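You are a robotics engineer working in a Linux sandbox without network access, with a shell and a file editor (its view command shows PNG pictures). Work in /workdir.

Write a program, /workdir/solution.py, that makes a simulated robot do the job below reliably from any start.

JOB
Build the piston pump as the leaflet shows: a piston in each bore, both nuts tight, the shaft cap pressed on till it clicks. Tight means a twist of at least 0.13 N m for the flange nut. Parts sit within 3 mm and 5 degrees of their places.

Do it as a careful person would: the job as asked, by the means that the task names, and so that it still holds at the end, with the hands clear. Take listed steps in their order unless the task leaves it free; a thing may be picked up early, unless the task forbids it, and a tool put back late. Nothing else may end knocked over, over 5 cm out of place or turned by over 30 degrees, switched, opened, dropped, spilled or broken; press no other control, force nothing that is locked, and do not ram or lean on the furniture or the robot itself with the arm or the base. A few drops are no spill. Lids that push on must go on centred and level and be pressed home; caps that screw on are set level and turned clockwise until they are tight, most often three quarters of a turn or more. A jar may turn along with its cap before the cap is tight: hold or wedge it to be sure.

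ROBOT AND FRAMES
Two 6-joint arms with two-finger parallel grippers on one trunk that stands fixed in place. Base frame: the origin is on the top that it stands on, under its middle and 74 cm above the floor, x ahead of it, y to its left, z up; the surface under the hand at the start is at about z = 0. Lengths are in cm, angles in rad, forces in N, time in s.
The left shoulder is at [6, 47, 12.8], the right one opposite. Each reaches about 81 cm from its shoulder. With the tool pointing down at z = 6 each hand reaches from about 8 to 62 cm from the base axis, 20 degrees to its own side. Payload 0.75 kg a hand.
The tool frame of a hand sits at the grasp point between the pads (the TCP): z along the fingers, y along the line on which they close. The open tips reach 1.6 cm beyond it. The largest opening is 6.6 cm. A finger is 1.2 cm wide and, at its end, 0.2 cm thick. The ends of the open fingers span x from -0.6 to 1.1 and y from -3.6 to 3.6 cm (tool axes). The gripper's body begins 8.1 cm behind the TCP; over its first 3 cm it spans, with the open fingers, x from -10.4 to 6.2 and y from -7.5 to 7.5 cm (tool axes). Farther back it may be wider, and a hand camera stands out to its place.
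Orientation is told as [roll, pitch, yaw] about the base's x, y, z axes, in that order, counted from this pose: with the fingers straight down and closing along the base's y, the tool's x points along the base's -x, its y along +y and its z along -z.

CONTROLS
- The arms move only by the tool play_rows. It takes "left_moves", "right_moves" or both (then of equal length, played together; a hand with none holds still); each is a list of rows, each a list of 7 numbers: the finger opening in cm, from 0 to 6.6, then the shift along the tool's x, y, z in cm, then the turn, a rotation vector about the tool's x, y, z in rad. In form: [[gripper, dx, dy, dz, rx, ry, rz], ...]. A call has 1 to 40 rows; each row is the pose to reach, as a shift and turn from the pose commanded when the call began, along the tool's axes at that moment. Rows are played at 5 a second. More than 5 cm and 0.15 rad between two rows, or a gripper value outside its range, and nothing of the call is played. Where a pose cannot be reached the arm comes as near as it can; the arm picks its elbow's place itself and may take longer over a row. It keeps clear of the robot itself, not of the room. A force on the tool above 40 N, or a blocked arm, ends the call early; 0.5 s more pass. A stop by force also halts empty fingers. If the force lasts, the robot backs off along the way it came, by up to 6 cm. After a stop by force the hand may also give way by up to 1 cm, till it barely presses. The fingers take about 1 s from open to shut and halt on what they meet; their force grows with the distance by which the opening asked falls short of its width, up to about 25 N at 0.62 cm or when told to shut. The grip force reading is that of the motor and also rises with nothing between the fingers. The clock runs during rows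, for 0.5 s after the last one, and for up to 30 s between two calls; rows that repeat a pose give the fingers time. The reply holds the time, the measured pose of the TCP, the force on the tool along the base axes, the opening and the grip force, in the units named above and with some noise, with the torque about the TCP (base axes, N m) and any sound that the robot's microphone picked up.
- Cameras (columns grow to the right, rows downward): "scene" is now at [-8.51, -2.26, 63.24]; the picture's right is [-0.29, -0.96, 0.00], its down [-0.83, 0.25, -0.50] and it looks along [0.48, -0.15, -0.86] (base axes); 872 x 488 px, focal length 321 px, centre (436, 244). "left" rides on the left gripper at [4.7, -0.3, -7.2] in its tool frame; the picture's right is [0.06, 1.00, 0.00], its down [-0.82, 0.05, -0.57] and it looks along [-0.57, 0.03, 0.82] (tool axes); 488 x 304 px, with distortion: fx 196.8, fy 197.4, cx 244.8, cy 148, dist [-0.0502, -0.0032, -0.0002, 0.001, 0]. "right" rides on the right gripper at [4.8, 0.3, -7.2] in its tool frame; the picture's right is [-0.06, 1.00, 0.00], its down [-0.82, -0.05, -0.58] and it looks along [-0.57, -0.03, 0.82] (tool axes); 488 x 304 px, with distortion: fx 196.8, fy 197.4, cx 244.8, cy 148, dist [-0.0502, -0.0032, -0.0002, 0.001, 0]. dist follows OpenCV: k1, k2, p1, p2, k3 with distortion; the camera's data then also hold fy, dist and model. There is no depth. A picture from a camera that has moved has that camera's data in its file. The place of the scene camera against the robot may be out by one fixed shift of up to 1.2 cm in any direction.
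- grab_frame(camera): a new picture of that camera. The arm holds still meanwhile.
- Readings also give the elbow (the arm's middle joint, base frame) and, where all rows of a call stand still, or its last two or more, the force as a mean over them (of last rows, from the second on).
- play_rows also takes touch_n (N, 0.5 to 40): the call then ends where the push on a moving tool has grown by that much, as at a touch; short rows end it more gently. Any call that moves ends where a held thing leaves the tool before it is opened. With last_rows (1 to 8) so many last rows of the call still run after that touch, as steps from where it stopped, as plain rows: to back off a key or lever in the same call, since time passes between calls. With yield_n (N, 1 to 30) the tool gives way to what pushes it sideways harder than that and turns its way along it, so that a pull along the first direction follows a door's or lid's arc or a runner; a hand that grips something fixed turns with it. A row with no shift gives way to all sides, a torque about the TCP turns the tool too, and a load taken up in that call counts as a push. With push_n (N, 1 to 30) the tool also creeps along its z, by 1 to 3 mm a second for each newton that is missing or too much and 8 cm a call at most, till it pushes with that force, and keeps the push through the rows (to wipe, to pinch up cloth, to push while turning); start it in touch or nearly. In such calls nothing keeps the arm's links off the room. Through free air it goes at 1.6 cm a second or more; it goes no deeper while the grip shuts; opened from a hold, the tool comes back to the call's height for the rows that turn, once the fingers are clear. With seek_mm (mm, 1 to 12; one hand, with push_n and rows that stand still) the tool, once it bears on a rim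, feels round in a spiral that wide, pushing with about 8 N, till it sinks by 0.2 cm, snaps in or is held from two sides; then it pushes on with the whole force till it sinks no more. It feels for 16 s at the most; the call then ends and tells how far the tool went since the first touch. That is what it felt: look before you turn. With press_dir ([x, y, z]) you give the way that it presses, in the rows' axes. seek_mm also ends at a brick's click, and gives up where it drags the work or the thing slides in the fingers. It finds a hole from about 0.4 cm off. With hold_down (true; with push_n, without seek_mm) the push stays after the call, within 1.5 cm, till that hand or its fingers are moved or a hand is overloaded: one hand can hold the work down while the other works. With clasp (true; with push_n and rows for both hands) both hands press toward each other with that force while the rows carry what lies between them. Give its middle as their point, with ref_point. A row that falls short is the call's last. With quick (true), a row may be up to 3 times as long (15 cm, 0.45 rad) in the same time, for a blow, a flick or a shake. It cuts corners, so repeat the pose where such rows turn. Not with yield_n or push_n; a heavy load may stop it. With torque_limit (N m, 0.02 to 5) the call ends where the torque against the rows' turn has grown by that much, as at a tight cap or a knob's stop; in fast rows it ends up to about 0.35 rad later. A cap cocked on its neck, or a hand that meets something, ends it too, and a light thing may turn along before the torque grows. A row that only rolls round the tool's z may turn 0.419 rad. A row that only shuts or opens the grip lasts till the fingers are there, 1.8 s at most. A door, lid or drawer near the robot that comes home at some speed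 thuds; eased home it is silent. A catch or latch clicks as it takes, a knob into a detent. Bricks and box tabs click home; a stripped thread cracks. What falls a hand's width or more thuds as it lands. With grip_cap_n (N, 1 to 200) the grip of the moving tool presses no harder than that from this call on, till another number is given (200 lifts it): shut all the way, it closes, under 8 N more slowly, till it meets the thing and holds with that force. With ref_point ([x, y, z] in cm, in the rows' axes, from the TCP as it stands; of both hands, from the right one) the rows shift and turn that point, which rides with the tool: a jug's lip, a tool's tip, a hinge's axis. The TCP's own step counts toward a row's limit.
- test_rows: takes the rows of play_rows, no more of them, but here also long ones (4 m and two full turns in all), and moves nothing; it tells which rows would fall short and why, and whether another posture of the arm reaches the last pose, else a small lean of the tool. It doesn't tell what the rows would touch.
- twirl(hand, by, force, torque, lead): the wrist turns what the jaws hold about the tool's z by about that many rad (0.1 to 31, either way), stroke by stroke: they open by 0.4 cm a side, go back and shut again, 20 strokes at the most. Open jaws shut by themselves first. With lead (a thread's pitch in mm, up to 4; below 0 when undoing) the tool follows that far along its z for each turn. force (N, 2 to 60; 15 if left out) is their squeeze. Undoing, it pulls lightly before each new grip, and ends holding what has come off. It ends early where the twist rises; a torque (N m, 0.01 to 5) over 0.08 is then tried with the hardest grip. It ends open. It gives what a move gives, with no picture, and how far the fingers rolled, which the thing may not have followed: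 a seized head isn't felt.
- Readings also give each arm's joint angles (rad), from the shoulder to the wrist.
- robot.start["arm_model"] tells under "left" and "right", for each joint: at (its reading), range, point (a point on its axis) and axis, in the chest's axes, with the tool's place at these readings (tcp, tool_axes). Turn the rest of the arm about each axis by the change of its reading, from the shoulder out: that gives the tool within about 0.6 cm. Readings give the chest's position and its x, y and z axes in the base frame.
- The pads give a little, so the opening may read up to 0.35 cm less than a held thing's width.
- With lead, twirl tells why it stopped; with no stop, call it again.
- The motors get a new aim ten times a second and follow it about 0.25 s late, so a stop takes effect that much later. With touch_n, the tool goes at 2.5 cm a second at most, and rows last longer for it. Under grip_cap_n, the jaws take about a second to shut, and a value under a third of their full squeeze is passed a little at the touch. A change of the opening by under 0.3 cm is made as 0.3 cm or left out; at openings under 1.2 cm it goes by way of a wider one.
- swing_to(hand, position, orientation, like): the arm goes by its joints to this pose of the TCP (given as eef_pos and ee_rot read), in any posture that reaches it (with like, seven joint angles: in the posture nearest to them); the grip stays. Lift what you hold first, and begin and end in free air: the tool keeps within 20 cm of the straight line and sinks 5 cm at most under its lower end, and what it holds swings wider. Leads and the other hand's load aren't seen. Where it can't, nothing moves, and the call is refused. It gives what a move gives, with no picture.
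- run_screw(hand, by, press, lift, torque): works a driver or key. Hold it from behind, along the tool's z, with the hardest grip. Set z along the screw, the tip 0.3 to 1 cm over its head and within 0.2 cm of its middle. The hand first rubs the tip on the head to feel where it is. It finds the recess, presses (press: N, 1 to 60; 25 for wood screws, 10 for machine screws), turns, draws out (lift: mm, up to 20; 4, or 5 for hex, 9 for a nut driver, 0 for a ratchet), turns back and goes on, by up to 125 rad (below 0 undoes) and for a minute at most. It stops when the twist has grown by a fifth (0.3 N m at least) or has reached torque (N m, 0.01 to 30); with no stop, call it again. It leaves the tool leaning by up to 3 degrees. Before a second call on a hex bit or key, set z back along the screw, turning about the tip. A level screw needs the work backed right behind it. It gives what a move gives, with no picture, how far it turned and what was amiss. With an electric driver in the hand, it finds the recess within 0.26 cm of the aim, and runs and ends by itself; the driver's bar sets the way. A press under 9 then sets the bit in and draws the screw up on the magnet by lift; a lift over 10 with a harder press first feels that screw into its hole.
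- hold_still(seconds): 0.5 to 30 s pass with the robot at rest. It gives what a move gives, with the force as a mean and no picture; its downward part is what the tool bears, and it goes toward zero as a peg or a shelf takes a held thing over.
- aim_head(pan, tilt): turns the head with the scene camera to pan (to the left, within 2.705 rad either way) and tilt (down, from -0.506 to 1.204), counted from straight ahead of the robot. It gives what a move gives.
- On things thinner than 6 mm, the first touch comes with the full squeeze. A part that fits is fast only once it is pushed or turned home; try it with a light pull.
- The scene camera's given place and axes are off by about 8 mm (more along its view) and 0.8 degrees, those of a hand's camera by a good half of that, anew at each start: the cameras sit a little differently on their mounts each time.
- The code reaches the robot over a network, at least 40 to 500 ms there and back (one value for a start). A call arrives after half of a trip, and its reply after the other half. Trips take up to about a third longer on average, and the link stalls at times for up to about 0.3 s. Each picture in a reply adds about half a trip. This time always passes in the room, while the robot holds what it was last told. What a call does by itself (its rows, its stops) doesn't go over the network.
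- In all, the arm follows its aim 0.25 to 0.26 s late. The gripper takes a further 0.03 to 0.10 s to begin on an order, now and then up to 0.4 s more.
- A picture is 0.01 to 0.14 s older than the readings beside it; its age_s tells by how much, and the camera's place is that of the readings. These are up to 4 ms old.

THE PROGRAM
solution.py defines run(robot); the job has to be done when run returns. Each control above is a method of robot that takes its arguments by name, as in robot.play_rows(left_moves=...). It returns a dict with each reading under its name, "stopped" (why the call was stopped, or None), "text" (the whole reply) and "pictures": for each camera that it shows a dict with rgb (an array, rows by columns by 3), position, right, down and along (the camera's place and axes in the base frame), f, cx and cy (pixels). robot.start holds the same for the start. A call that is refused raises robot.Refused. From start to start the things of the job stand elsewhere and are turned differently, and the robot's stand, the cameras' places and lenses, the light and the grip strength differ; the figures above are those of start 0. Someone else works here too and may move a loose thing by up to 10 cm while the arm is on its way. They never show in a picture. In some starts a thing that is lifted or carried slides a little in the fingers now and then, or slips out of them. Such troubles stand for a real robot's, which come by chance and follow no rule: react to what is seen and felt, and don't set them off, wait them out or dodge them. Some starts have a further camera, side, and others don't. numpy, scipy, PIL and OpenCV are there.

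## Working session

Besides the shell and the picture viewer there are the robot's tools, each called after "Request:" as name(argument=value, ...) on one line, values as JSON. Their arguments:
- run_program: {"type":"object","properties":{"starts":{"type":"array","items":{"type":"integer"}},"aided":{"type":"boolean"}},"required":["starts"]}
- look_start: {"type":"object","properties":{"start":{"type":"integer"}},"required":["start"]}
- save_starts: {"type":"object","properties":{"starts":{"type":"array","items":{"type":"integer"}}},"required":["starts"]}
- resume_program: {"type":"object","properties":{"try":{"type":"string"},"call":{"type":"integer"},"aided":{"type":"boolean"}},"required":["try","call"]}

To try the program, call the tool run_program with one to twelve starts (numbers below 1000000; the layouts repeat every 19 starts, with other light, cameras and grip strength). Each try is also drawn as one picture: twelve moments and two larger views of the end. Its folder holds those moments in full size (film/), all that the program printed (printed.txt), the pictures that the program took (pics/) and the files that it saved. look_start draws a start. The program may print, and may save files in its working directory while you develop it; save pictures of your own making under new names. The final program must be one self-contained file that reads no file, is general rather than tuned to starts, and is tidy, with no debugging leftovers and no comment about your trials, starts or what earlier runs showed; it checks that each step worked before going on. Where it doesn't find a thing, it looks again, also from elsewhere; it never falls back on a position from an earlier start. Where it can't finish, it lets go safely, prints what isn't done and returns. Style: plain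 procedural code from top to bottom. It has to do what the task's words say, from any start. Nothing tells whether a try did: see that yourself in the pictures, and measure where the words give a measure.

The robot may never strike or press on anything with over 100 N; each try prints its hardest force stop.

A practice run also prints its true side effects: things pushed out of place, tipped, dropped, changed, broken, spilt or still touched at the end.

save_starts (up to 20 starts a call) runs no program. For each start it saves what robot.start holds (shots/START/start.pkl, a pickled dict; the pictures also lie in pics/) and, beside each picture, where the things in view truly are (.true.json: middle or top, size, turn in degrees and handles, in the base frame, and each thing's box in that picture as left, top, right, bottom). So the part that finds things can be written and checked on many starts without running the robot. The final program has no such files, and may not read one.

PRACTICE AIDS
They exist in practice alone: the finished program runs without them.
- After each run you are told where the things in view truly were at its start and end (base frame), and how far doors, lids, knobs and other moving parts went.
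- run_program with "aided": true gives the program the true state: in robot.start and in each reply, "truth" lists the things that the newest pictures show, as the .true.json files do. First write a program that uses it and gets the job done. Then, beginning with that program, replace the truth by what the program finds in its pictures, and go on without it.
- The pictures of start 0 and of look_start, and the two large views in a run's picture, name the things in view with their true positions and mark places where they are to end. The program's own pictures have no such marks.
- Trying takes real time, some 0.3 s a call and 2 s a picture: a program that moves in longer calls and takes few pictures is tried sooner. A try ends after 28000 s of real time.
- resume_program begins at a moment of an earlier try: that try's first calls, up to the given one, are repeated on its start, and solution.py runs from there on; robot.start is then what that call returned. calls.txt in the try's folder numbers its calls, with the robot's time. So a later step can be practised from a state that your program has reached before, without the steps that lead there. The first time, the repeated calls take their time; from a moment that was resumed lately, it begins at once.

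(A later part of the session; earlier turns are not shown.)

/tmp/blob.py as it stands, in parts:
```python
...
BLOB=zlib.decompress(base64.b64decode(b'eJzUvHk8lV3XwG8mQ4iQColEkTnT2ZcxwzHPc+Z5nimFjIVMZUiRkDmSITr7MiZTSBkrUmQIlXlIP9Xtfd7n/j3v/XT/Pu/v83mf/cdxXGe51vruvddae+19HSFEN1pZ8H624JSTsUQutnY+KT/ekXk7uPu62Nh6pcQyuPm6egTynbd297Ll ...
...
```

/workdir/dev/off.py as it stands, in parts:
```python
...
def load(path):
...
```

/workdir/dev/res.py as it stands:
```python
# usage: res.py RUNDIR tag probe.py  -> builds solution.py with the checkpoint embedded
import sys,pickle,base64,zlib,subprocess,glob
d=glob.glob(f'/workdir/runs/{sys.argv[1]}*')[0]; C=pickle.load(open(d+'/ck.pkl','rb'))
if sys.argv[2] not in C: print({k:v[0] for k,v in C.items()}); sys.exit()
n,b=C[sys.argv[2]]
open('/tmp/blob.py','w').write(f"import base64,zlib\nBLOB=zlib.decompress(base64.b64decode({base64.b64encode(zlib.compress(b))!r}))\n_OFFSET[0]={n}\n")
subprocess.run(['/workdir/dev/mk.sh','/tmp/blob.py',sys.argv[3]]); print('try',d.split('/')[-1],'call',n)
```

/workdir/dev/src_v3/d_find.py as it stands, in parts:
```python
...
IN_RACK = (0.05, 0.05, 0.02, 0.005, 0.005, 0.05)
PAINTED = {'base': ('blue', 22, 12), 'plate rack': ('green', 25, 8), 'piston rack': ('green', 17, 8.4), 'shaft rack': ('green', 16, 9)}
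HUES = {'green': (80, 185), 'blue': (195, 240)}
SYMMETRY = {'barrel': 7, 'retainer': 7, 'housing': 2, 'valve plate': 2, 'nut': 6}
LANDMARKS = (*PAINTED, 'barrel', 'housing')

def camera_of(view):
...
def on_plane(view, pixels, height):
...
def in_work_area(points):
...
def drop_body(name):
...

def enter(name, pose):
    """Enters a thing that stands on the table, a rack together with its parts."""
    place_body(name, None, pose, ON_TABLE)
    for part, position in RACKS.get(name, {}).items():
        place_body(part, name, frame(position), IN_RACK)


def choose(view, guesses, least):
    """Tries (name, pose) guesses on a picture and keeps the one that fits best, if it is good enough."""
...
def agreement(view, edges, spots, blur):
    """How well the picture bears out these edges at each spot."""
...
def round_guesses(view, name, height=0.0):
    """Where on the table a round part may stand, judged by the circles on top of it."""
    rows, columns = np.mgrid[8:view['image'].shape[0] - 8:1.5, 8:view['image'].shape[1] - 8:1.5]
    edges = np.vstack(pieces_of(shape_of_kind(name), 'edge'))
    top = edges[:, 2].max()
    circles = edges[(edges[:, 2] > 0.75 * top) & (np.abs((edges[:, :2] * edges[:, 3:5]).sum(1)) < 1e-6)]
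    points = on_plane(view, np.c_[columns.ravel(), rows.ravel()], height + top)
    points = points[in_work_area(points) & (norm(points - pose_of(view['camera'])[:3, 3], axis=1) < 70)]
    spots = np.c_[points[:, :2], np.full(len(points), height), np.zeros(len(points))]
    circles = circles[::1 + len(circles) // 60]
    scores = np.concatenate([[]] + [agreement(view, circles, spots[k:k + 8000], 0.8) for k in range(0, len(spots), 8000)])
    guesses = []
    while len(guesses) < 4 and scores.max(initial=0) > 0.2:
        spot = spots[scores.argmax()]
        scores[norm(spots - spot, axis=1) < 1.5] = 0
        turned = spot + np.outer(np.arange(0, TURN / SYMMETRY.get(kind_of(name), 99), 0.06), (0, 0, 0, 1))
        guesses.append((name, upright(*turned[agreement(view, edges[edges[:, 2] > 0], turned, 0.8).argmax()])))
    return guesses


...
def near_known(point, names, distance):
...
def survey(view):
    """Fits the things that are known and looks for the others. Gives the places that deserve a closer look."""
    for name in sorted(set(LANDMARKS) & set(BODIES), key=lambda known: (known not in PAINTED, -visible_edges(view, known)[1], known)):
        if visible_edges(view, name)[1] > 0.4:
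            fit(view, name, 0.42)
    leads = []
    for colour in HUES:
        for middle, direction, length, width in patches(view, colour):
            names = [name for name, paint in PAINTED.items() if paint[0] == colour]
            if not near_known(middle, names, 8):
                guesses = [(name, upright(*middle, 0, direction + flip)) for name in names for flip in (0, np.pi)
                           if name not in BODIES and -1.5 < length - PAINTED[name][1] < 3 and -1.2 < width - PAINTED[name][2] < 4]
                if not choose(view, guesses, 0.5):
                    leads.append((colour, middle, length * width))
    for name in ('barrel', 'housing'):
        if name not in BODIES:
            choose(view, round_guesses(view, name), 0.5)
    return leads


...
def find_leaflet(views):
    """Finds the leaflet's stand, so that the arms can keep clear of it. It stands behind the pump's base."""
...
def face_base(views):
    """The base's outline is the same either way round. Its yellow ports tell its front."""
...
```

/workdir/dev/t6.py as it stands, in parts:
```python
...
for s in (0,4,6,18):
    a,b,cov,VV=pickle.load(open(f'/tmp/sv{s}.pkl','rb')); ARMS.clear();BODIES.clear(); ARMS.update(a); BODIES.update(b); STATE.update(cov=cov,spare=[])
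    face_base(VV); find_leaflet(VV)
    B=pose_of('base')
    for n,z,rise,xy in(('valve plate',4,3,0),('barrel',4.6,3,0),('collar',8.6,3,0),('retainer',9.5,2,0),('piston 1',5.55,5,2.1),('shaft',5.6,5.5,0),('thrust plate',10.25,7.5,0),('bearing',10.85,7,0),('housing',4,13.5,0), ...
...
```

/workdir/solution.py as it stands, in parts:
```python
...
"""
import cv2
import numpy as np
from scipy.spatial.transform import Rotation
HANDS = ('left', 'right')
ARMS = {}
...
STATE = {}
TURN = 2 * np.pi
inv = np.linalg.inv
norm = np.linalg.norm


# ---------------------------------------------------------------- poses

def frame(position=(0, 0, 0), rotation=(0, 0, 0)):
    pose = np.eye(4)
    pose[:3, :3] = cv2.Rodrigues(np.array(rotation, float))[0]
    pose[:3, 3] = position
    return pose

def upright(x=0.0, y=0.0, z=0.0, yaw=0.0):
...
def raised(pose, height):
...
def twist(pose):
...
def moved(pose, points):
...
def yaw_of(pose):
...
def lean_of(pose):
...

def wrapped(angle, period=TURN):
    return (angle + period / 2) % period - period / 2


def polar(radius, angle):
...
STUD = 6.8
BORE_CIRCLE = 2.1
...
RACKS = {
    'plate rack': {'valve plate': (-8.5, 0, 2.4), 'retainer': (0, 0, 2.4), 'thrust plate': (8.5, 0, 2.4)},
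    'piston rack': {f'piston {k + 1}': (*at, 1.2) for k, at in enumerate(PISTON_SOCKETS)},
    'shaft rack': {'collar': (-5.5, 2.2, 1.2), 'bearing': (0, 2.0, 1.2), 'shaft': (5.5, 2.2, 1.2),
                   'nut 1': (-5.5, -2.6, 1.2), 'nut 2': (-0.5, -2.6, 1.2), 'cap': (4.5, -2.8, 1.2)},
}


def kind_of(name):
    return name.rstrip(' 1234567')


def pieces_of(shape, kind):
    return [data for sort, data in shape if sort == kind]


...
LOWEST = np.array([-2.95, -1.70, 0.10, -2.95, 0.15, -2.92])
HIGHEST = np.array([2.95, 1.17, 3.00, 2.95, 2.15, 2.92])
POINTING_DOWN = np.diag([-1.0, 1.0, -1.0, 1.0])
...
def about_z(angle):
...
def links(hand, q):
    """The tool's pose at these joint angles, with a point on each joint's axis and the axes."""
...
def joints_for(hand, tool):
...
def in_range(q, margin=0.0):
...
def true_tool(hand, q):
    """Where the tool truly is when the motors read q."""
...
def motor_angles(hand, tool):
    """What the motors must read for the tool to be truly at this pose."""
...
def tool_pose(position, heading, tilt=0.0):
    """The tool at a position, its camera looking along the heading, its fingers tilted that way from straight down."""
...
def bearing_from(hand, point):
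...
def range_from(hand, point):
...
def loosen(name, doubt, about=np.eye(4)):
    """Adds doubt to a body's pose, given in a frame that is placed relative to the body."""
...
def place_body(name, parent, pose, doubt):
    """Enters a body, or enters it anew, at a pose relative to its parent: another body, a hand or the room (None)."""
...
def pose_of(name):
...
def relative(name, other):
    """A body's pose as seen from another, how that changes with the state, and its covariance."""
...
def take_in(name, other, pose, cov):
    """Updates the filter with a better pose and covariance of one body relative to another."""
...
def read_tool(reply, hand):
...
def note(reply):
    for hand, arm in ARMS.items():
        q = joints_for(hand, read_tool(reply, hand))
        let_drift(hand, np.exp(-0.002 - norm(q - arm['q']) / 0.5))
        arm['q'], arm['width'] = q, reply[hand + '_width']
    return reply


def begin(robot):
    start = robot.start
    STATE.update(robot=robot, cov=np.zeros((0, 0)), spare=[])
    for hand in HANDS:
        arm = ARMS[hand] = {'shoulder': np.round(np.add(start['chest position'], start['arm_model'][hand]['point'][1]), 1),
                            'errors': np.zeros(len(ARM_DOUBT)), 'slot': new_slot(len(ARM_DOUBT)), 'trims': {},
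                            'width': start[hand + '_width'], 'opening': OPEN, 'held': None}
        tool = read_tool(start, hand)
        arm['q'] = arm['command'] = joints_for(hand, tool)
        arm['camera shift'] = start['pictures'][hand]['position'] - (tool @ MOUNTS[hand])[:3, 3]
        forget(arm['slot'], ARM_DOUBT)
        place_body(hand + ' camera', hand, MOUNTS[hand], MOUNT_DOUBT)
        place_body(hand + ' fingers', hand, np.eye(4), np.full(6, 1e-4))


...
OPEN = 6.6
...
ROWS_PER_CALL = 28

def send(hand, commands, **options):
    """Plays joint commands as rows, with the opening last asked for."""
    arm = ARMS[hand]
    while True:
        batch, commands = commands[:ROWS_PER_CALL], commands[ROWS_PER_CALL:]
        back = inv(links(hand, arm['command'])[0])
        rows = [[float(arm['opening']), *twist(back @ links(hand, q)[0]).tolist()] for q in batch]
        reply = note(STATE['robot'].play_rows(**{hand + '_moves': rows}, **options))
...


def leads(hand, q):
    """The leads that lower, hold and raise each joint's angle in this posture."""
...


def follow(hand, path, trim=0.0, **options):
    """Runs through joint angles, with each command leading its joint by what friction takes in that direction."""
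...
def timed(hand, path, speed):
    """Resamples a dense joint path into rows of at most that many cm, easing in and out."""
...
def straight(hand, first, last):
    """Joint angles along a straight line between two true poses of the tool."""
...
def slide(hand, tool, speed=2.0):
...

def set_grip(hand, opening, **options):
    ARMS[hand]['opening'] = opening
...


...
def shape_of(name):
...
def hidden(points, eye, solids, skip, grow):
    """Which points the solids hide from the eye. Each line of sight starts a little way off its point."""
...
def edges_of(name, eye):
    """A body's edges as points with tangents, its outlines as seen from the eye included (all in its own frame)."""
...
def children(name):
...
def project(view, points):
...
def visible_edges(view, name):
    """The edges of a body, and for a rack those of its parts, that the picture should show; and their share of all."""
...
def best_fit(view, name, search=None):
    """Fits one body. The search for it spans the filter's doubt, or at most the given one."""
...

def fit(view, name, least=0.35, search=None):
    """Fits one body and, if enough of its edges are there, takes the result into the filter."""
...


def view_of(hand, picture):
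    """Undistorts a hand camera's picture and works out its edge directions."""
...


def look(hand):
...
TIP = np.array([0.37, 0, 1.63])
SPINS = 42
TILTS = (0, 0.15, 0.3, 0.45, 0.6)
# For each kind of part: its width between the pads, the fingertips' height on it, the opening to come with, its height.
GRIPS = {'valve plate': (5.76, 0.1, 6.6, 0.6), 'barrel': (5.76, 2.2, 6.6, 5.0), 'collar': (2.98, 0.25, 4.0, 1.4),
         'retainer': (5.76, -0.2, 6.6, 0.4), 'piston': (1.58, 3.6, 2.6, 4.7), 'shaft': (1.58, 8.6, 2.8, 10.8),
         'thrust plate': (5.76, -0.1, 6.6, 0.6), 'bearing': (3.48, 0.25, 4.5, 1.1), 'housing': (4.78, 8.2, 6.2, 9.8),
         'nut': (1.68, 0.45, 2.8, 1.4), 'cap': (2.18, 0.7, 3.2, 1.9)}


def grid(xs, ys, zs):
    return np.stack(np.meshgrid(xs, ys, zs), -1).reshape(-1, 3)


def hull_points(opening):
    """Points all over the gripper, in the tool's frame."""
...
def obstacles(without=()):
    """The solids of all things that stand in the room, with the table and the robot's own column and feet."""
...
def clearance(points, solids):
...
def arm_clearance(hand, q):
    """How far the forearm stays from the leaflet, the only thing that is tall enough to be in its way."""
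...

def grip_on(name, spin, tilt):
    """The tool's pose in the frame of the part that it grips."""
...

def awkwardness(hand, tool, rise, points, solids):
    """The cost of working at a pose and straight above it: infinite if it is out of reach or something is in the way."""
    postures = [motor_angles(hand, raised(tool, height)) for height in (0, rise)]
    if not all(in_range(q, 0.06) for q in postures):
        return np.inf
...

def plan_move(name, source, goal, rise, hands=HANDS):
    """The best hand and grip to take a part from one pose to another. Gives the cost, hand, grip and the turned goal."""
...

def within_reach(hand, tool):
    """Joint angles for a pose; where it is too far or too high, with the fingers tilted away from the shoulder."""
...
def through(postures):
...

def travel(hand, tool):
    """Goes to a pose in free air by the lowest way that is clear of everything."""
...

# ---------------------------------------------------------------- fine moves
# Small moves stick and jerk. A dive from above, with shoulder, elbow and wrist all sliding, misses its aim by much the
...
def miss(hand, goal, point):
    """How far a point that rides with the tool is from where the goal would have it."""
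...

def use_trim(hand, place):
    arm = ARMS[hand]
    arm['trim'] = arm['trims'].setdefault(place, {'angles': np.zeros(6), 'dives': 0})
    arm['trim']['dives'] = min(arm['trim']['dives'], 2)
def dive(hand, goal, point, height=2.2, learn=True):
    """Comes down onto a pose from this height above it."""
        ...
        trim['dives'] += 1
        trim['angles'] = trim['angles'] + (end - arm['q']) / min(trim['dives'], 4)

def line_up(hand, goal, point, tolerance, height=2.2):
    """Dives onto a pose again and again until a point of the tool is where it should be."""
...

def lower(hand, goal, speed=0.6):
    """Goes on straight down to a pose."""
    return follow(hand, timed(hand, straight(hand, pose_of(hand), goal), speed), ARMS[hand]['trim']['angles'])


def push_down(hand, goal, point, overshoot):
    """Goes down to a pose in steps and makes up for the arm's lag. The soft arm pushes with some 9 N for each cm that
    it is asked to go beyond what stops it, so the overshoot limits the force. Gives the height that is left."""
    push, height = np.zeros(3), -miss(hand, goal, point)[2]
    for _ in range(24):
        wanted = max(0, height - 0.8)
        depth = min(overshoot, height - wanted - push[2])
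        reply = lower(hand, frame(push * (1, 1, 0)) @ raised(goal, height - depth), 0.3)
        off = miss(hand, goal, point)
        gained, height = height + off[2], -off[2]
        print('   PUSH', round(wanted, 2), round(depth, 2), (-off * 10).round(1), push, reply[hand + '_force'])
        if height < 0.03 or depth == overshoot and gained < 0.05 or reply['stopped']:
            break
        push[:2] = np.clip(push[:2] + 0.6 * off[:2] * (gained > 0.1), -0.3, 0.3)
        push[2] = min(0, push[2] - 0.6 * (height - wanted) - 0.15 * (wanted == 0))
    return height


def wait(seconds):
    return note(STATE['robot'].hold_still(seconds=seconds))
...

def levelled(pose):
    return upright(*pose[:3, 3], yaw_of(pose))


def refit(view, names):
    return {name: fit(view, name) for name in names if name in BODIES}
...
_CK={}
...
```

```bash
cd /workdir/runs/048_start0; grep "  S \|  T \|seen\|TEXT\|STOP\|DESYNC\|PUSH" printed.txt | cut -c1-150 | awk 'NR<12 || NR%3==0 || /T /'; python3 - <<'E'
import pickle
L=pickle.load(open('log.pkl','rb'))
print([ (i+553,l) for i,(n,kw,r) in enumerate(L) if isinstance(r,dict) for l in r.get('text','').split('\n') if 'hear' in l or 'crack' in l])
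print(L[733-553][2]['text'][-600:])
E
```

```text
DESYNC right [ 0.001 -0.09   0.145  0.003 -0.121 -0.002]
   PUSH 0 0.2 [-0.5  0.2  1.9] [0. 0. 0.] [-3.3, -7.5, 8.4]
   PUSH 0 0.45 [-0.6  0.2  1.8] [ 0.     0.    -0.264] [-0.2, 0.3, 16.9]
   PUSH 0 0.7 [-0.5  0.2  1.7] [ 0.     0.    -0.521] [-2.4, -1.1, 19.8]
   PUSH 0 0.8 [-0.4  0.4  1.3] [ 0.     0.    -0.773] [-1.3, -1.6, 21.2]
  S 0 1.02 [0.092 0.03  0.283] 0 [ 0 -2 -9  6  8 14] 0.06 [1.9, 5.5, 4.8] 1.63 974.0
  S 1 1.0 [0.198 0.195 0.301] 0.1 [  0  -2 -14   7   7   3] 0.03 [-0.6, 0.3, 1.0] 1.63 979.2
  S 2 0.97 [0.179 0.195 0.296] 0.21 [  1  -4 -16   6  10  10] 0.04 [-0.5, 2.2, 1.1] 1.63 984.0
  S 3 0.95 [0.209 0.198 0.271] 0.32 [  0  -5 -16   6  10   8] 0.0 [-1.8, -0.4, 1.1] 1.63 988.8
  S 4 0.92 [0.181 0.192 0.226] 0.42 [  1  -8 -14   6   9  12] 0.03 [-0.9, -0.2, 0.2] 1.64 993.6
  S 5 0.9 [0.211 0.223 0.211] 0.5 [  0  -8 -16   6  10  10] 0.05 [-0.1, 1.3, 0.2] 1.63 998.5
  S 6 0.87 [0.189 0.24  0.146] 0.58 [  0 -10 -13   8   5   5] 0.02 [0.9, 4.4, 0.2] 1.63 1003.9
  S 9 0.8 [0.153 0.164 0.082] 0.67 [  2 -11 -13   5   9   8] 0.06 [-0.2, 1.4, 0.9] 1.63 1018.8
  S 12 0.72 [0.144 0.15  0.037] 0.72 [  2 -11 -14   4  12   8] 0.02 [1.0, 2.5, 0.5] 1.63 1033.6
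  S 15 0.65 [ 0.162  0.176 -0.009] 0.72 [  1 -11 -12   6   6   9] 0.05 [1.3, 3.3, -0.2] 1.62 1048.9
  S 18 0.57 [0.153 0.141 0.046] 0.69 [  1 -11 -13   6  10  14] 0.05 [1.5, 5.6, 0.3] 1.63 1063.7
  S 21 0.5 [0.106 0.098 0.022] 0.71 [  2 -12 -11   4  11  12] 0.05 [1.2, 3.2, -0.2] 1.62 1078.1
  S 24 0.42 [0.109 0.101 0.015] 0.69 [  0 -12 -10   8   9   5] 0.02 [1.5, 3.6, 1.2] 1.62 1093.7
  S 27 0.35 [0.153 0.172 0.031] 0.68 [  1 -10 -13   6   9   6] 0.04 [0.7, 1.2, 1.3] 1.62 1108.9
  S 30 0.27 [0.174 0.184 0.036] 0.68 [  1 -11 -12   6   7   0] 0.05 [-0.4, 1.7, 3.3] 1.62 1128.9
  S 33 0.2 [0.103 0.023 0.021] 0.68 [  1 -12 -10   6  13   9] 0.05 [0.0, 0.4, 0.3] 1.62 1157.9
  T 35 30 1.04 8 0.14 1.63 24.8
  T 36 1 0.021 14 0.14 1.62 24.8
  T 36 2 0.051 19 0.22 1.62 24.9
  T 36 3 0.09 15 0.24 1.62 24.5
  T 36 4 0.124 16 0.24 1.63 25.3
  T 36 5 0.156 18 0.27 1.64 24.8
  T 36 6 0.188 21 0.3 1.64 24.5
  T 36 7 0.222 22 0.27 1.65 24.9
  T 36 8 0.257 23 0.28 1.66 24.8
  T 36 9 0.296 18 0.22 1.68 25.2
  T 36 10 0.331 18 0.32 1.69 25.2
  T 36 11 0.364 20 0.27 1.7 24.5
  T 36 12 0.402 17 0.27 1.71 25.0
  T 36 13 0.434 20 0.23 1.71 25.0
  T 36 14 0.475 14 0.25 1.72 25.0
  T 36 15 0.51 14 0.13 1.67 25.0
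  T 36 16 0.542 17 0.21 1.66 25.1
  T 36 25 0.86 13 0.22 1.21 24.8
  T 36 26 0.895 12 0.17 1.19 25.4
# 707 STOPPED stopped in row 2 (right hand): the force on the tool passed its limit at 40 N (the readings are from after the stop); the commanded pose
  T 36 28 0.944 33 0.34 1.18 25.2
  T 36 29 0.982 30 0.42 1.17 25.0
  T 36 30 1.017 31 0.38 1.16 25.2
  T 37 5 0.152 22 0.12 1.61 25.1
  T 37 6 0.189 20 0.2 1.62 25.0
   PUSH 1.31 0.7 [-1.3  0.8 13.6] [0. 0. 0.] [0.1, 1.3, 1.5]
   PUSH 0 0.7 [0.6 0.8 2.9] [ 0.007 -0.08  -0.381] [2.2, 1.9, 14.6]
[]
es: [0.014, -0.262, 0.0, 1.401, -0.042, 1.957, -0.009]
left_elbow: [4.0, 47.0, 43.3]
right_eef_pos: [36.59, 1.35, 5.98]
right_ee_rot: [0.049, 0.024, 0.562]
right_force: [2.1, 3.1, 2.4]
right_wrist_torque: [-0.14, 0.09, 0.01]
right_width: 1.61
right_grasp_force: 24.9
right_joint angles: [0.988, 0.904, 0.0, 0.691, 0.056, 1.55, 0.424]
right_elbow: [21.01, -24.19, 26.7]
right joints allow a turn about the tool's z of: [2.618, -3.491]
chest position: [0.0, -0.0, 12.8]
chest axes: [[1.0, 0.0, 0.0], [0.0, 1.0, 0.0], [0.0, 0.0, 1.0]]
head pan, tilt: [-0.293, 1.044]
stops so far: 1, the hardest at 40 N
```

```bash
cd /workdir/runs/048_start0; python3 - <<'E'
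import pickle,numpy as np
np.set_printoptions(precision=3,suppress=True)
L=pickle.load(open('log.pkl','rb'))
print(np.array(L[-1][1]['right_moves'])); print(L[-2][2]['right_joint angles'],L[-2][2]['right_eef_pos'])
print(L[707-553][2]['text'][-500:])
E
```

```text
[[ 2.8   -0.61   0.767 -5.353 -0.035 -0.075 -0.011]
 [ 2.8   -0.517  0.771 -6.176 -0.035 -0.075 -0.007]
 [ 2.8   -0.414  0.774 -7.09  -0.035 -0.075 -0.008]
 [ 2.8   -0.321  0.777 -7.913 -0.035 -0.075 -0.008]
 [ 2.8   -0.271  0.778 -8.323 -0.035 -0.075 -0.009]]
[0.988, 0.92, 0.0, 0.789, 0.052, 1.449, 0.421] [36.47, 1.02, 2.18]
5.0
right_joint angles: [1.14, 0.311, 0.0, 1.682, 0.052, 1.115, -0.098]
right_elbow: [12.22, -33.51, 39.49]
right joints allow a turn about the tool's z of: [3.142, -2.967]
chest position: [0.0, -0.0, 12.8]
chest axes: [[1.0, 0.0, 0.0], [0.0, 1.0, 0.0], [0.0, 0.0, 1.0]]
head pan, tilt: [-0.293, 1.044]
stops so far: 1, the hardest at 40 N
stopped in row 2 (right hand): the force on the tool passed its limit at 40 N (the readings are from after the stop); the commanded pose is now the measured one
```

```bash
cd /workdir/dev; cp -r src src_v4; python3 - <<'E'
def sub(f,a,b,cnt=1):
    s=open(f).read(); assert a in s,(f,a); open(f,'w').write(s.replace(a,b))
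def between(f,a,b,new):
    s=open(f).read(); i=s.index(a); j=s.index(b,i) if b else len(s); open(f,'w').write(s[:i]+new+s[j:])
A,B,C,D,P,F=['src/%s.py'%n for n in ('a_geometry','b_arm','c_vision','d_find','e_plan','f_search')]
sub(A,"import cv2\n","from collections import namedtuple\n\nimport cv2\n")
sub(A,"norm = np.linalg.norm\n",'''norm = np.linalg.norm


class Mishap(Exception):
    """The part that it names is not where it should be, and has to be found again."""


class Stuck(Exception):
    """The job cannot go on."""
''')
sub(A,"def wrapped(",'''def levelled(pose):
    return upright(*pose[:3, 3], yaw_of(pose))


def wrapped(''')
between(A,"def kind_of(name)","def pieces_of",'''# A part's width between the pads, the height at which they pinch it, how far the fingertips reach past that, the
# opening to come with, its own height, and how many turned poses of it look the same.
Part = namedtuple('Part', 'width pinch depth opening height symmetry')
ROUND = 42
PARTS = {'valve plate': Part(5.76, 0.35, 0.25, 6.6, 0.6, 2), 'barrel': Part(5.76, 3.1, 0.9, 6.6, 5.0, 7),
         'collar': Part(2.98, 0.6, 0.35, 4.0, 1.4, ROUND), 'retainer': Part(5.76, 0.2, 0.4, 6.6, 0.4, 7),
         'piston': Part(1.58, 4.48, 1.25, 3.0, 4.7, ROUND), 'shaft': Part(1.58, 9.4, 1.1, 2.8, 10.8, ROUND),
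         'thrust plate': Part(5.76, 0.3, 0.4, 6.6, 0.6, ROUND), 'bearing': Part(3.48, 0.65, 0.4, 4.5, 1.1, ROUND),
         'housing': Part(4.78, 9.0, 0.8, 6.2, 9.8, 2), 'nut': Part(1.68, 0.9, 0.5, 2.8, 1.4, 6),
         'cap': Part(2.18, 1.3, 0.7, 3.2, 1.9, ROUND)}
# How the long parts lie when they have fallen over, and where along them they are pinched then.
LYING = {'piston': (frame((-2.4, 0, 0.55), (0, 1.51, 0)), 4.45), 'shaft': (frame((-5.4, 0, 0.79), (0, TURN / 4, 0)), 7.0)}


def kind_of(name):
    return name.rstrip(' 1234567')


def part_of(name):
    return PARTS[kind_of(name)]


''')
sub(A,"(4.5, -2.8, 1.2)},\n}\n\n\n","(4.5, -2.8, 1.2)},\n}\n")

sub(B,"""        arm['q'], arm['width'] = q, reply[hand + '_width']
    return reply""","""        arm['q'], arm['width'] = q, reply[hand + '_width']
    STATE['clicks'] += 'click' in reply['text'].lower()
    return reply""")
sub(B,"STATE.update(robot=robot, cov=np.zeros((0, 0)), spare=[])","""BODIES.clear()
    STATE.update(robot=robot, cov=np.zeros((0, 0)), spare=[], clicks=0, busy=None, last_seen={},
                 stock={part for parts in RACKS.values() for part in parts})""")
sub(B,"'opening': OPEN, 'held': None}","'opening': OPEN, 'held': None, 'in step': False}")
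between(B,"def send(","def leads(",'''def rows_through(hand, commands, openings):
    """Pairs of opening and joint command, with steps that are too long for a row split up."""
    steps, last = [], ARMS[hand]['command']
    for opening, q in zip(openings, commands):
        change = twist(inv(links(hand, last)[0]) @ links(hand, q)[0])
        longest_turn = 0.4 if np.array_equal(q[:5], last[:5]) else 0.135
        count = 1 + int(max(norm(change[:3]) / 4.5, norm(change[3:]) / longest_turn))
        steps += [(opening, between) for between in np.linspace(last, q, count + 1)[1:]]
        last = q
    return steps


def send(hand, commands, openings=(), **options):
    """Plays joint commands as rows. The first rows may have openings of their own; the others have the arm's."""
    arm = ARMS[hand]
    steps = rows_through(hand, commands, [*openings] + [arm['opening']] * len(commands))
    while True:
        batch, steps = steps[:ROWS_PER_CALL], steps[ROWS_PER_CALL:]
        back = inv(links(hand, arm['command'])[0])
        rows = [[float(opening), *twist(back @ links(hand, q)[0]).tolist()] for opening, q in batch]
        reply = note(STATE['robot'].play_rows(**{hand + '_moves': rows}, **options))
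        arm['command'] = arm['q'] if reply['stopped'] else batch[-1][1]
        arm['in step'] &= not reply['stopped']
        if arm['held'] and arm['width'] < part_of(arm['held']).width - 0.7:
            raise Mishap(arm['held'])
        if reply['stopped'] or not steps:
            return reply


''')
between(B,"def set_grip(",None,'''def set_grip(hand, opening):
    ARMS[hand]['opening'] = opening
    return send(hand, [ARMS[hand]['command']] * 2)


def get_in_step(hand):
    """Rows count from the commanded pose, which is known only roughly after a stop. A swing sets it exactly."""
    arm = ARMS[hand]
    q = np.clip(arm['q'], LOWEST, HIGHEST) - (0, 0.02, 0, 0, 0, 0)
    goal = links(hand, q)[0] @ POINTING_DOWN
    try:
        reply = note(STATE['robot'].swing_to(
            hand=hand, position=goal[:3, 3].tolist(), like=np.insert(q, 2, 0).tolist(),
            orientation=Rotation.from_matrix(goal[:3, :3]).as_euler('xyz').tolist()))
    except STATE['robot'].Refused:
        return
    arm['command'], arm['in step'] = arm['q'] if reply['stopped'] else q, not reply['stopped']


''')

between(C,"def fit(view","def view_of",'''def fit(view, name, least=0.45, search=None):
    """Fits one body and, if enough of its edges are there, takes the result into the filter."""
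    found = best_fit(view, name, search)
    if found['merit'] >= least:
        take_in(name, view['camera'], found['pose'], found['cov'])
    return found['merit'] >= least


def track(view, name, doubt, about=np.eye(4)):
    """Fits a body that may have shifted by about this doubt: it has if it fits clearly better elsewhere."""
    found, cov = best_fit(view, name), STATE['cov'].copy()
    loosen(name, doubt, about)
    shifted = best_fit(view, name)
    if shifted['merit'] > max(found['merit'] + 0.07, 0.45):
        found = shifted
    else:
        STATE['cov'] = cov
    if found['merit'] >= 0.4:
        take_in(name, view['camera'], found['pose'], found['cov'])
    return found['merit'] >= 0.4


''')
sub(D,"SYMMETRY = {'barrel': 7, 'retainer': 7, 'housing': 2, 'valve plate': 2, 'nut': 6}\n","")
sub(D,"TURN / SYMMETRY.get(kind_of(name), 99)","TURN / part_of(name).symmetry")
sub(D,"""        place_body(part, name, frame(position), IN_RACK)""","""        if part in STATE['stock']:
            place_body(part, name, frame(position), IN_RACK)""")
between(D,"    for name in sorted(set(LANDMARKS)","    leads = []","""    loose = [name for name in LANDMARKS if name in BODIES and BODIES[name]['parent'] is None]
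    shares = {name: visible_edges(view, name)[1] for name in loose}
    for name in sorted(loose, key=lambda known: (known not in PAINTED, -shares[known])):
        if shares[name] > 0.4 and not fit(view, name, 0.42) and shares[name] > 0.75 and name != 'base':
            if not track(view, name, NUDGED):
                lose(name)
""")
sub(D,"def enter(name, pose):",'''def lose(name):
    """Forgets a thing that is not where it was, but not where to begin looking for it."""
    if name in BODIES:
        STATE['last_seen'].update(dict.fromkeys([name, *children(name)], pose_of(name)[:3, 3]))
        drop_body(name)


def enter(name, pose):''')
sub(D,"PAINTED = {","NUDGED = np.array([0.5, 0.5, 0.02, 0.003, 0.003, 0.08])\nPAINTED = {")

between(P,"SPINS = 42","def grid(","""TILTS = (0, 0.15, 0.3, 0.45, 0.6)
RIGHTING_TILTS = (-0.7, 0.85, -0.85, 1.0)
SAFE_HEIGHT = 12.5


""")
between(P,"def grip_on(","def awkwardness",'''def is_lying(pose):
    return lean_of(pose) > 1


def grip_on(name, source, spin, tilt):
    """The tool's pose in the frame of the part that it grips. The fingertips stay off the table."""
    pinch, depth = part_of(name).pinch, part_of(name).depth
    if is_lying(source):
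        pinch, depth = LYING[kind_of(name)][1], 0.4
    elif name not in STATE['stock']:
        depth = min(depth, pinch - 0.08)
    if kind_of(name) == 'nut':
        spin += TURN / 12
    return tool_pose((0, 0, pinch), spin, tilt) @ frame((0, 0, depth) - TIP)


''')
sub(P,"    if not all(in_range(q, 0.06) for q in postures):","    if not all(in_range(q, 0.06) for q in postures) or abs(tool[2, 1]) > 0.1:")
between(P,"def plan_move(","def within_reach",'''def plan_move(name, source, goal, rise):
    """The best hand and grip to take a part from one pose to another. Gives the cost, hand, grip and the turned goal."""
    part = part_of(name)
    solids, points = obstacles([name]), hull_points(part.opening)
    spins = np.arange(ROUND) * TURN / ROUND
    turns = np.subtract.outer(np.arange(ROUND), np.arange(ROUND)) % (ROUND // part.symmetry)
    # A nut is held by its flats, and the housing so that its ears do not hide the base from the camera.
    liking = {'nut': np.where(np.arange(ROUND) % 7, np.inf, 0), 'housing': 0.8 * np.abs(np.cos(spins))}.get(kind_of(name), 0 * spins)
    best = np.inf, None, None, None
    for tilt in RIGHTING_TILTS if is_lying(source) else TILTS:
        for hand in HANDS if best[0] > 2 * abs(tilt) else ():
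            grips = [grip_on(name, source, spin, tilt) for spin in spins]
            taking = [cost if cost == np.inf else cost + awkwardness(hand, source @ grip, 4.0, points, solids)
                      for cost, grip in zip(liking, grips)]
            if min(taking) < best[0]:
                putting = [awkwardness(hand, goal @ grip, rise, points, solids) for grip in grips]
                costs = np.where((turns == 0) | (kind_of(name) == 'nut'), np.add.outer(taking, putting), np.inf) + 2 * abs(tilt)
                take, put = np.unravel_index(costs.argmin(), costs.shape)
                if costs[take, put] < best[0]:
                    best = costs[take, put], hand, grips[take], goal @ upright(yaw=spins[put] - spins[take])
    return best


''')
between(P,"def travel(","# ---------------------------------------------------------------- fine moves",'''def way_to(hand, tool):
    """The lowest way to a pose that is clear of everything. A long way also passes over all that may have been moved."""
    arm = ARMS[hand]
    points, solids = hull_points(max(arm['opening'], arm['width'])), obstacles()
    if arm['held']:
        points = np.vstack([points, moved(BODIES[arm['held']]['pose'], edges_of(arm['held'], np.array([99, 0, 0]))[::3, :3])])
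    ends = pose_of(hand), tool
    lowest = 0 if norm((ends[0] - tool)[:2, 3]) < 5 else SAFE_HEIGHT + moved(tool, np.zeros(3))[2] - moved(tool, points)[:, 2].min()
    ways = []
    for height in [lowest] + [height for height in (12, 16, 20, 25, 31, 38, 45) if height > lowest]:
        for pull in (0, 0.35):
            vias = []
            for end in ends:
                inward = (arm['shoulder'] - end[:3, 3]) * (1, 1, 0) * pull * (range_from(hand, end[:3, 3]) > 34)
                high = raised(end, max(0, height - end[2, 3]))
                vias.append([within_reach(hand, high), within_reach(hand, frame(inward) @ high)])
            path = through([arm['q'], *vias[0], *vias[1][::-1], within_reach(hand, tool)])
            tools = [true_tool(hand, q) for q in path]
            away = [min(norm(pose[:3, 3] - end[:3, 3]) for end in ends) for pose in tools]
            spare = min(min(clearance(moved(pose, points), solids), arm_clearance(hand, q)) - min(2.0, 0.3 * distance)
                        for pose, q, distance in zip(tools, path, away))
            if spare > 0:
                return path
            ways.append((spare, path))
    return max(ways, key=lambda way: way[0])[1]


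def travel(hand, tool):
    """Goes from one pose in free air to another, after the other arm has made room."""
    arm, other = ARMS[hand], HANDS[hand == 'left']
    if STATE['busy'] == other:
        park(other)
    STATE['busy'] = hand
    for _ in range(3):
        if not arm['in step']:
            get_in_step(hand)
        path = way_to(hand, tool)
        follow(hand, timed(hand, path, 3.0))
        if norm((true_tool(hand, path[-1]) - pose_of(hand))[:3, 3]) < 1.8:
            return
        arm['in step'] = False
        slide(hand, raised(pose_of(hand), 2))


def park(hand):
    travel(hand, tool_pose(ARMS[hand]['shoulder'] * (1, 1, 0) + (26, 0, 36), 0))
    STATE['busy'] = None


''')
sub(P,"""def use_trim(hand, place):
    arm = ARMS[hand]
    arm['trim'] = arm['trims'].setdefault(place, {'angles': np.zeros(6), 'dives': 0})""",'''def use_trim(hand, *place):
    """Goes on with the trim that was learned at this place."""
    arm = ARMS[hand]
    arm['trim'] = arm['trims'].setdefault(place, {'angles': np.zeros(6), 'dives': 0})''')
sub(P,"trim['angles'] = trim['angles'] + (end - arm['q']) / min(trim['dives'], 4)","trim['angles'] = np.clip(trim['angles'] + (end - arm['q']) / min(trim['dives'], 3), -0.03, 0.03)")
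between(P,"def push_down(","def wait(",'''def push_down(hand, goal, point, overshoot):
    """Goes down to a pose in steps and makes up for the arm's lag. The soft arm pushes with some 9 N for each cm that
    it is asked to go beyond what stops it, so the overshoot limits the force. Gives the height that is left."""
    aside, lag, height, clicks = np.zeros(3), 0, -miss(hand, goal, point)[2], STATE['clicks']
    for _ in range(30):
        wanted = max(0, height - 0.8)
        depth = min(overshoot, height - wanted + lag)
        reply = lower(hand, frame(aside) @ raised(goal, height - depth), 0.4)
        off = miss(hand, goal, point)
        gained, height = height + off[2], -off[2]
        if height < 0.03 or depth == overshoot and gained < 0.05 or reply['stopped'] or STATE['clicks'] > clicks:
            break
        aside = np.clip(aside + 0.6 * off * (gained > 0.1), -0.3, 0.3) * (1, 1, 0)
        lag = np.clip(lag + 0.6 * (height - wanted) + 0.2 * (wanted == 0), 0, overshoot)
    return height


''')
sub(P,"def lower(hand, goal, speed=0.6):\n    \"\"\"Goes on straight down to a pose.\"\"\"\n    return follow(hand, timed(hand, straight(hand, pose_of(hand), goal), speed), ARMS[hand]['trim']['angles'])",
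 "def lower(hand, goal, speed):\n    \"\"\"Goes on straight down to a pose, without easing off what the arm already pushes with.\"\"\"\n    path = timed(hand, straight(hand, pose_of(hand), goal), speed)\n    return follow(hand, path[-3:] if speed < 0.5 else path, ARMS[hand]['trim']['angles'])") if False else None
E
cat > src/f_search.py <<'E'
# ---------------------------------------------------------------- looking round

# Places to look from: distance from the shoulder, and angle toward the middle.
LOOKOUTS = ((24, 15), (24, 55), (24, 90), (40, 62), (42, 38), (42, 14))
MORE_LOOKOUTS = ((38, 85), (30, 115), (30, -20), (52, 55), (54, 25))
HIGH = 36


def lookout(hand, distance, degrees, height=HIGH):
    shoulder = ARMS[hand]['shoulder']
    heading = -np.sign(shoulder[1]) * np.radians(degrees)
    position = (*shoulder[:2] + polar(min(distance, 42), heading), height)
    return tool_pose(position, heading, np.clip((distance - 30) / 45, 0, 0.55))


def look_at(point, height, other_hand=False):
    """Takes a picture of a place from above, as a rule with the nearer hand."""
    hand = sorted(HANDS, key=lambda hand: range_from(hand, point))[other_hand]
    degrees = -np.sign(ARMS[hand]['shoulder'][1]) * np.degrees(bearing_from(hand, point))
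    distance = range_from(hand, point)
    travel(hand, lookout(hand, max(20, distance - 4 - 0.25 * max(0, distance - 34)), np.clip(degrees, -130, 130), height))
    return look(hand)


def views_round(point):
    """Pictures of a place and its surroundings, and then of all the table."""
    for offset in ((0, 0), (9, 0), (-9, 0), (0, 12), (0, -12)) if point is not None else ():
        yield look_at(point + (*offset, 0), 27)
    for hand in sorted(HANDS, key=lambda hand: hand != STATE['busy']):
        for place in MORE_LOOKOUTS + LOOKOUTS:
            travel(hand, lookout(hand, *place))
            yield look(hand)


def fallen_guesses(view, name, resting):
    """Where on the table a part may lie that rests in this way, judged by the edges that it shows from above."""
    eye = moved(inv(resting), np.array([0, 0, 50]))
    edges = edges_of(name, eye)
    edges = edges[~hidden(edges[:, :3], eye, np.array(pieces_of(shape_of(name), 'solid')), 0.08, -0.01)]
    edges = np.c_[moved(resting, edges[:, :3]), edges[:, 3:] @ resting[:3, :3].T][::1 + len(edges) // 45]
    busy = cv2.blur((norm(view['fields'][0], axis=2) > 0.5).astype(np.float32), (15, 15))[::2, ::2] > 0.15
    points = on_plane(view, 2 * np.argwhere(busy)[:, ::-1], 0.6)
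    eye = pose_of(view['camera'])[:3, 3]
    points = points[in_work_area(points) & (norm(points - eye, axis=1) < 55)]
    points = points[~hidden(points + (0, 0, 0.7), eye, obstacles()[1:], 0, 0)] if len(points) else points
    turns = np.arange(0, TURN, TURN / 28) if is_lying(resting) else [0]
    spots = np.array([(x, y, 0, yaw) for x, y, _ in points for yaw in turns]).reshape(-1, 4)
    scores = np.concatenate([[]] + [agreement(view, edges, spots[k:k + 8000], 1.0) for k in range(0, len(spots), 8000)])
    guesses = []
    while len(guesses) < 12 and scores.max(initial=0) > 0.2:
        spot = spots[scores.argmax()]
        scores[norm(spots[:, :2] - spot[:2], axis=1) < 2] = 0
        flips = (0, np.pi) if is_lying(resting) else np.arange(0, TURN / part_of(name).symmetry, 0.2)
        guesses += [upright(*spot[:3], spot[3] + flip) @ resting for flip in flips]
    return guesses


def enter_fallen(name, pose):
    """Enters a part that lies on the table or on something low."""
    place_body(name, None, pose, np.full(6, 1e-3))
    loosen(name, (0.5, 0.5, 0.15, 0.03, 0.03, 0.12), inv(pose) @ upright(*moved(pose, np.array([0, 0, part_of(name).height / 2]))))


def hunt(view, name):
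    """Looks for a part that has fallen, and makes sure of it from close by."""
    resting = [np.eye(4)] if kind_of(name) not in LYING else [LYING[kind_of(name)][0]]
    results = []
    for pose in [guess for rest in resting for guess in fallen_guesses(view, name, rest)]:
        enter_fallen(name, pose)
        found = best_fit(view, name)
        if found['merit'] > 0.45 and found['share'] > 0.6:
            results.append((found['merit'], camera_of(view) @ found['pose']))
        drop_body(name)
    if not results:
        return False
    enter_fallen(name, max(results, key=lambda result: result[0])[1])
    view = look_at(pose_of(name)[:3, 3], 16)
    survey(view)
    if not fit(view, name, 0.5):
        drop_body(name)
    return name in BODIES


def try_place(view, name, parent, pose, doubt):
    """Enters a part at a place if the picture clearly shows it there."""
    if parent in BODIES:
        place_body(name, parent, pose, doubt)
        if visible_edges(view, name)[1] < 0.3 or not fit(view, name, 0.58):
            drop_body(name)
    return name in BODIES


def rack_of(name):
    return next((rack for rack, parts in RACKS.items() if name in parts), None)


def find(name):
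    """Finds a thing that is missing: one that was not seen yet, was moved, or has fallen."""
    rack, tried = rack_of(name), []
    for view in views_round(STATE['last_seen'].get(name)):
        leads = survey(view)
        for lead in leads if name not in BODIES and (name in STATE['stock'] and rack not in BODIES or name == 'base') else ():
            if all(norm(lead - other) > 6 for other in tried):
                tried.append(lead)
                view = look_at(lead, 30)
                survey(view)
        if name in BODIES:
            return
        if rack in BODIES and try_place(view, name, rack, frame(RACKS[rack][name]), IN_RACK * np.array([2, 2, 2, 4, 4, 4])):
            STATE['stock'].add(name)
            return
        if rack and (rack in BODIES or name not in STATE['stock']) and hunt(view, name):
            STATE['stock'].discard(name)
            return
    raise Stuck(f'the {name} was not found')


def look_round():
    """Finds the base, the racks, the loose parts and the leaflet."""
    views, leads = [], []
    for hand in HANDS:
        fit(view_of(hand, STATE['robot'].start['pictures'][hand]), hand + ' fingers')
        start = pose_of(hand)
        rising = [within_reach(hand, raised(start, height)) for height in np.linspace(0, max(1, HIGH - start[2, 3]), 6)[1:]]
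        follow(hand, timed(hand, through([ARMS[hand]['q'], *rising, motor_angles(hand, lookout(hand, 26, 0))]), 3.0))
        get_in_step(hand)
    for hand in HANDS:
        for place in LOOKOUTS:
            follow(hand, timed(hand, through([ARMS[hand]['q'], motor_angles(hand, lookout(hand, *place))]), 3.0))
            views.append(look(hand))
            leads += survey(views[-1])
        follow(hand, timed(hand, through([ARMS[hand]['q'], motor_angles(hand, lookout(hand, 26, 0))]), 3.0))
    if 'base' not in BODIES:
        find('base')
        views.append(look_at(pose_of('base')[:3, 3], 30))
    face_base(views)
    find_leaflet(views)
    for lead in leads:
        if not set(PAINTED) <= set(BODIES) and not near_known(lead, PAINTED, 12):
            survey(look_at(lead, 30))


E
python3 - <<'E'
f='/workdir/dev/src/d_find.py'; s=open(f).read()
s=s.replace("leads.append((colour, middle, length * width))","leads.append(np.array([*middle, 0]))")
s=s.replace("if not choose(view, guesses, 0.5):\n","if not choose(view, guesses, 0.5) and not set(names) <= set(BODIES):\n")
open(f,'w').write(s)
E
cat > src/g_work.py <<'E'
# ---------------------------------------------------------------- taking and putting

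IN_GRIP = np.array([0.05, 0.03, 0.06, 0.012, 0.03, 0.015])
SLIPPED = np.array([0.3, 0.03, 0.5, 0.02, 0.2, 0.06])
IN_PLACE = np.array([0.05, 0.05, 0.03, 0.008, 0.008, 0.03])
ASKEW = np.array([0.25, 0.25, 0.4, 0.08, 0.08, 0.1])
PLAY = {'shaft': (0.5, 0.5, 1, 2.5, 2.5, 1), 'piston': (1.5, 1.5, 2, 8, 8, 0.1), 'nut': (1, 1, 2, 3, 3, 3)}
TIGHT_FITS = ('collar', 'piston', 'shaft', 'bearing', 'cap')
# A place for a part: what carries it, its pose on that, and the height over it at which it meets the first rim.
Seat = namedtuple('Seat', 'carrier pose gate')


def resting_pose(name):
    pose = pose_of(name)
    return pose if lean_of(pose) > 0.12 else levelled(pose)


def seat_pose(seat):
    return levelled(pose_of(seat.carrier)) @ seat.pose


def off_seat(name, seat):
    return inv(seat.pose) @ relative(name, seat.carrier)[0]


def on_pump(name):
    return name in BODIES and BODIES[name]['parent'] in ('base', 'barrel')


def refit_round(view, seat):
    """Fits what carries a seat, and on the pump also the parts that guide the next ones."""
    if seat.carrier in RACKS:
        track(view, seat.carrier, NUDGED)
    else:
        for name in ['base'] + [name for name in ('retainer', 'barrel', 'shaft', 'housing') if on_pump(name)]:
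            fit(view, name, 0.5)


def loosen_pump():
    for name in filter(on_pump, ('retainer', 'barrel', 'shaft')):
        loosen(name, IN_PLACE * (0.5, 0.5, 0, 0.5, 0.5, 2 if name == 'retainer' else 0.5))


def check_place(hand, name):
    """Makes sure that a part still stands where it was seen."""
    view, parent = look(hand), BODIES[name]['parent']
    fit(view, hand + ' fingers')
    if parent in RACKS and visible_edges(view, parent)[1] > 0.2 and not track(view, parent, NUDGED):
        raise Mishap(parent)
    if not track(view, name, NUDGED * (0.4 if parent else 1)):
        raise Mishap(name)


def check_hold(name, share, seat=None):
    """Sees how a part sits in the fingers, and where it is against its seat."""
    view = look(BODIES[name]['parent'])
    pads = inv(BODIES[name]['pose']) @ frame(TIP - (0, 0, part_of(name).depth))
    loosen(name, IN_GRIP * share, pads)
    seen = track(view, name, SLIPPED, pads)
    if seat:
        refit_round(view, seat)
    return seen


def take(name, hand, grip):
    arm, part = ARMS[hand], part_of(name)

    def above(height):
        return raised(resting_pose(name) @ grip, height)
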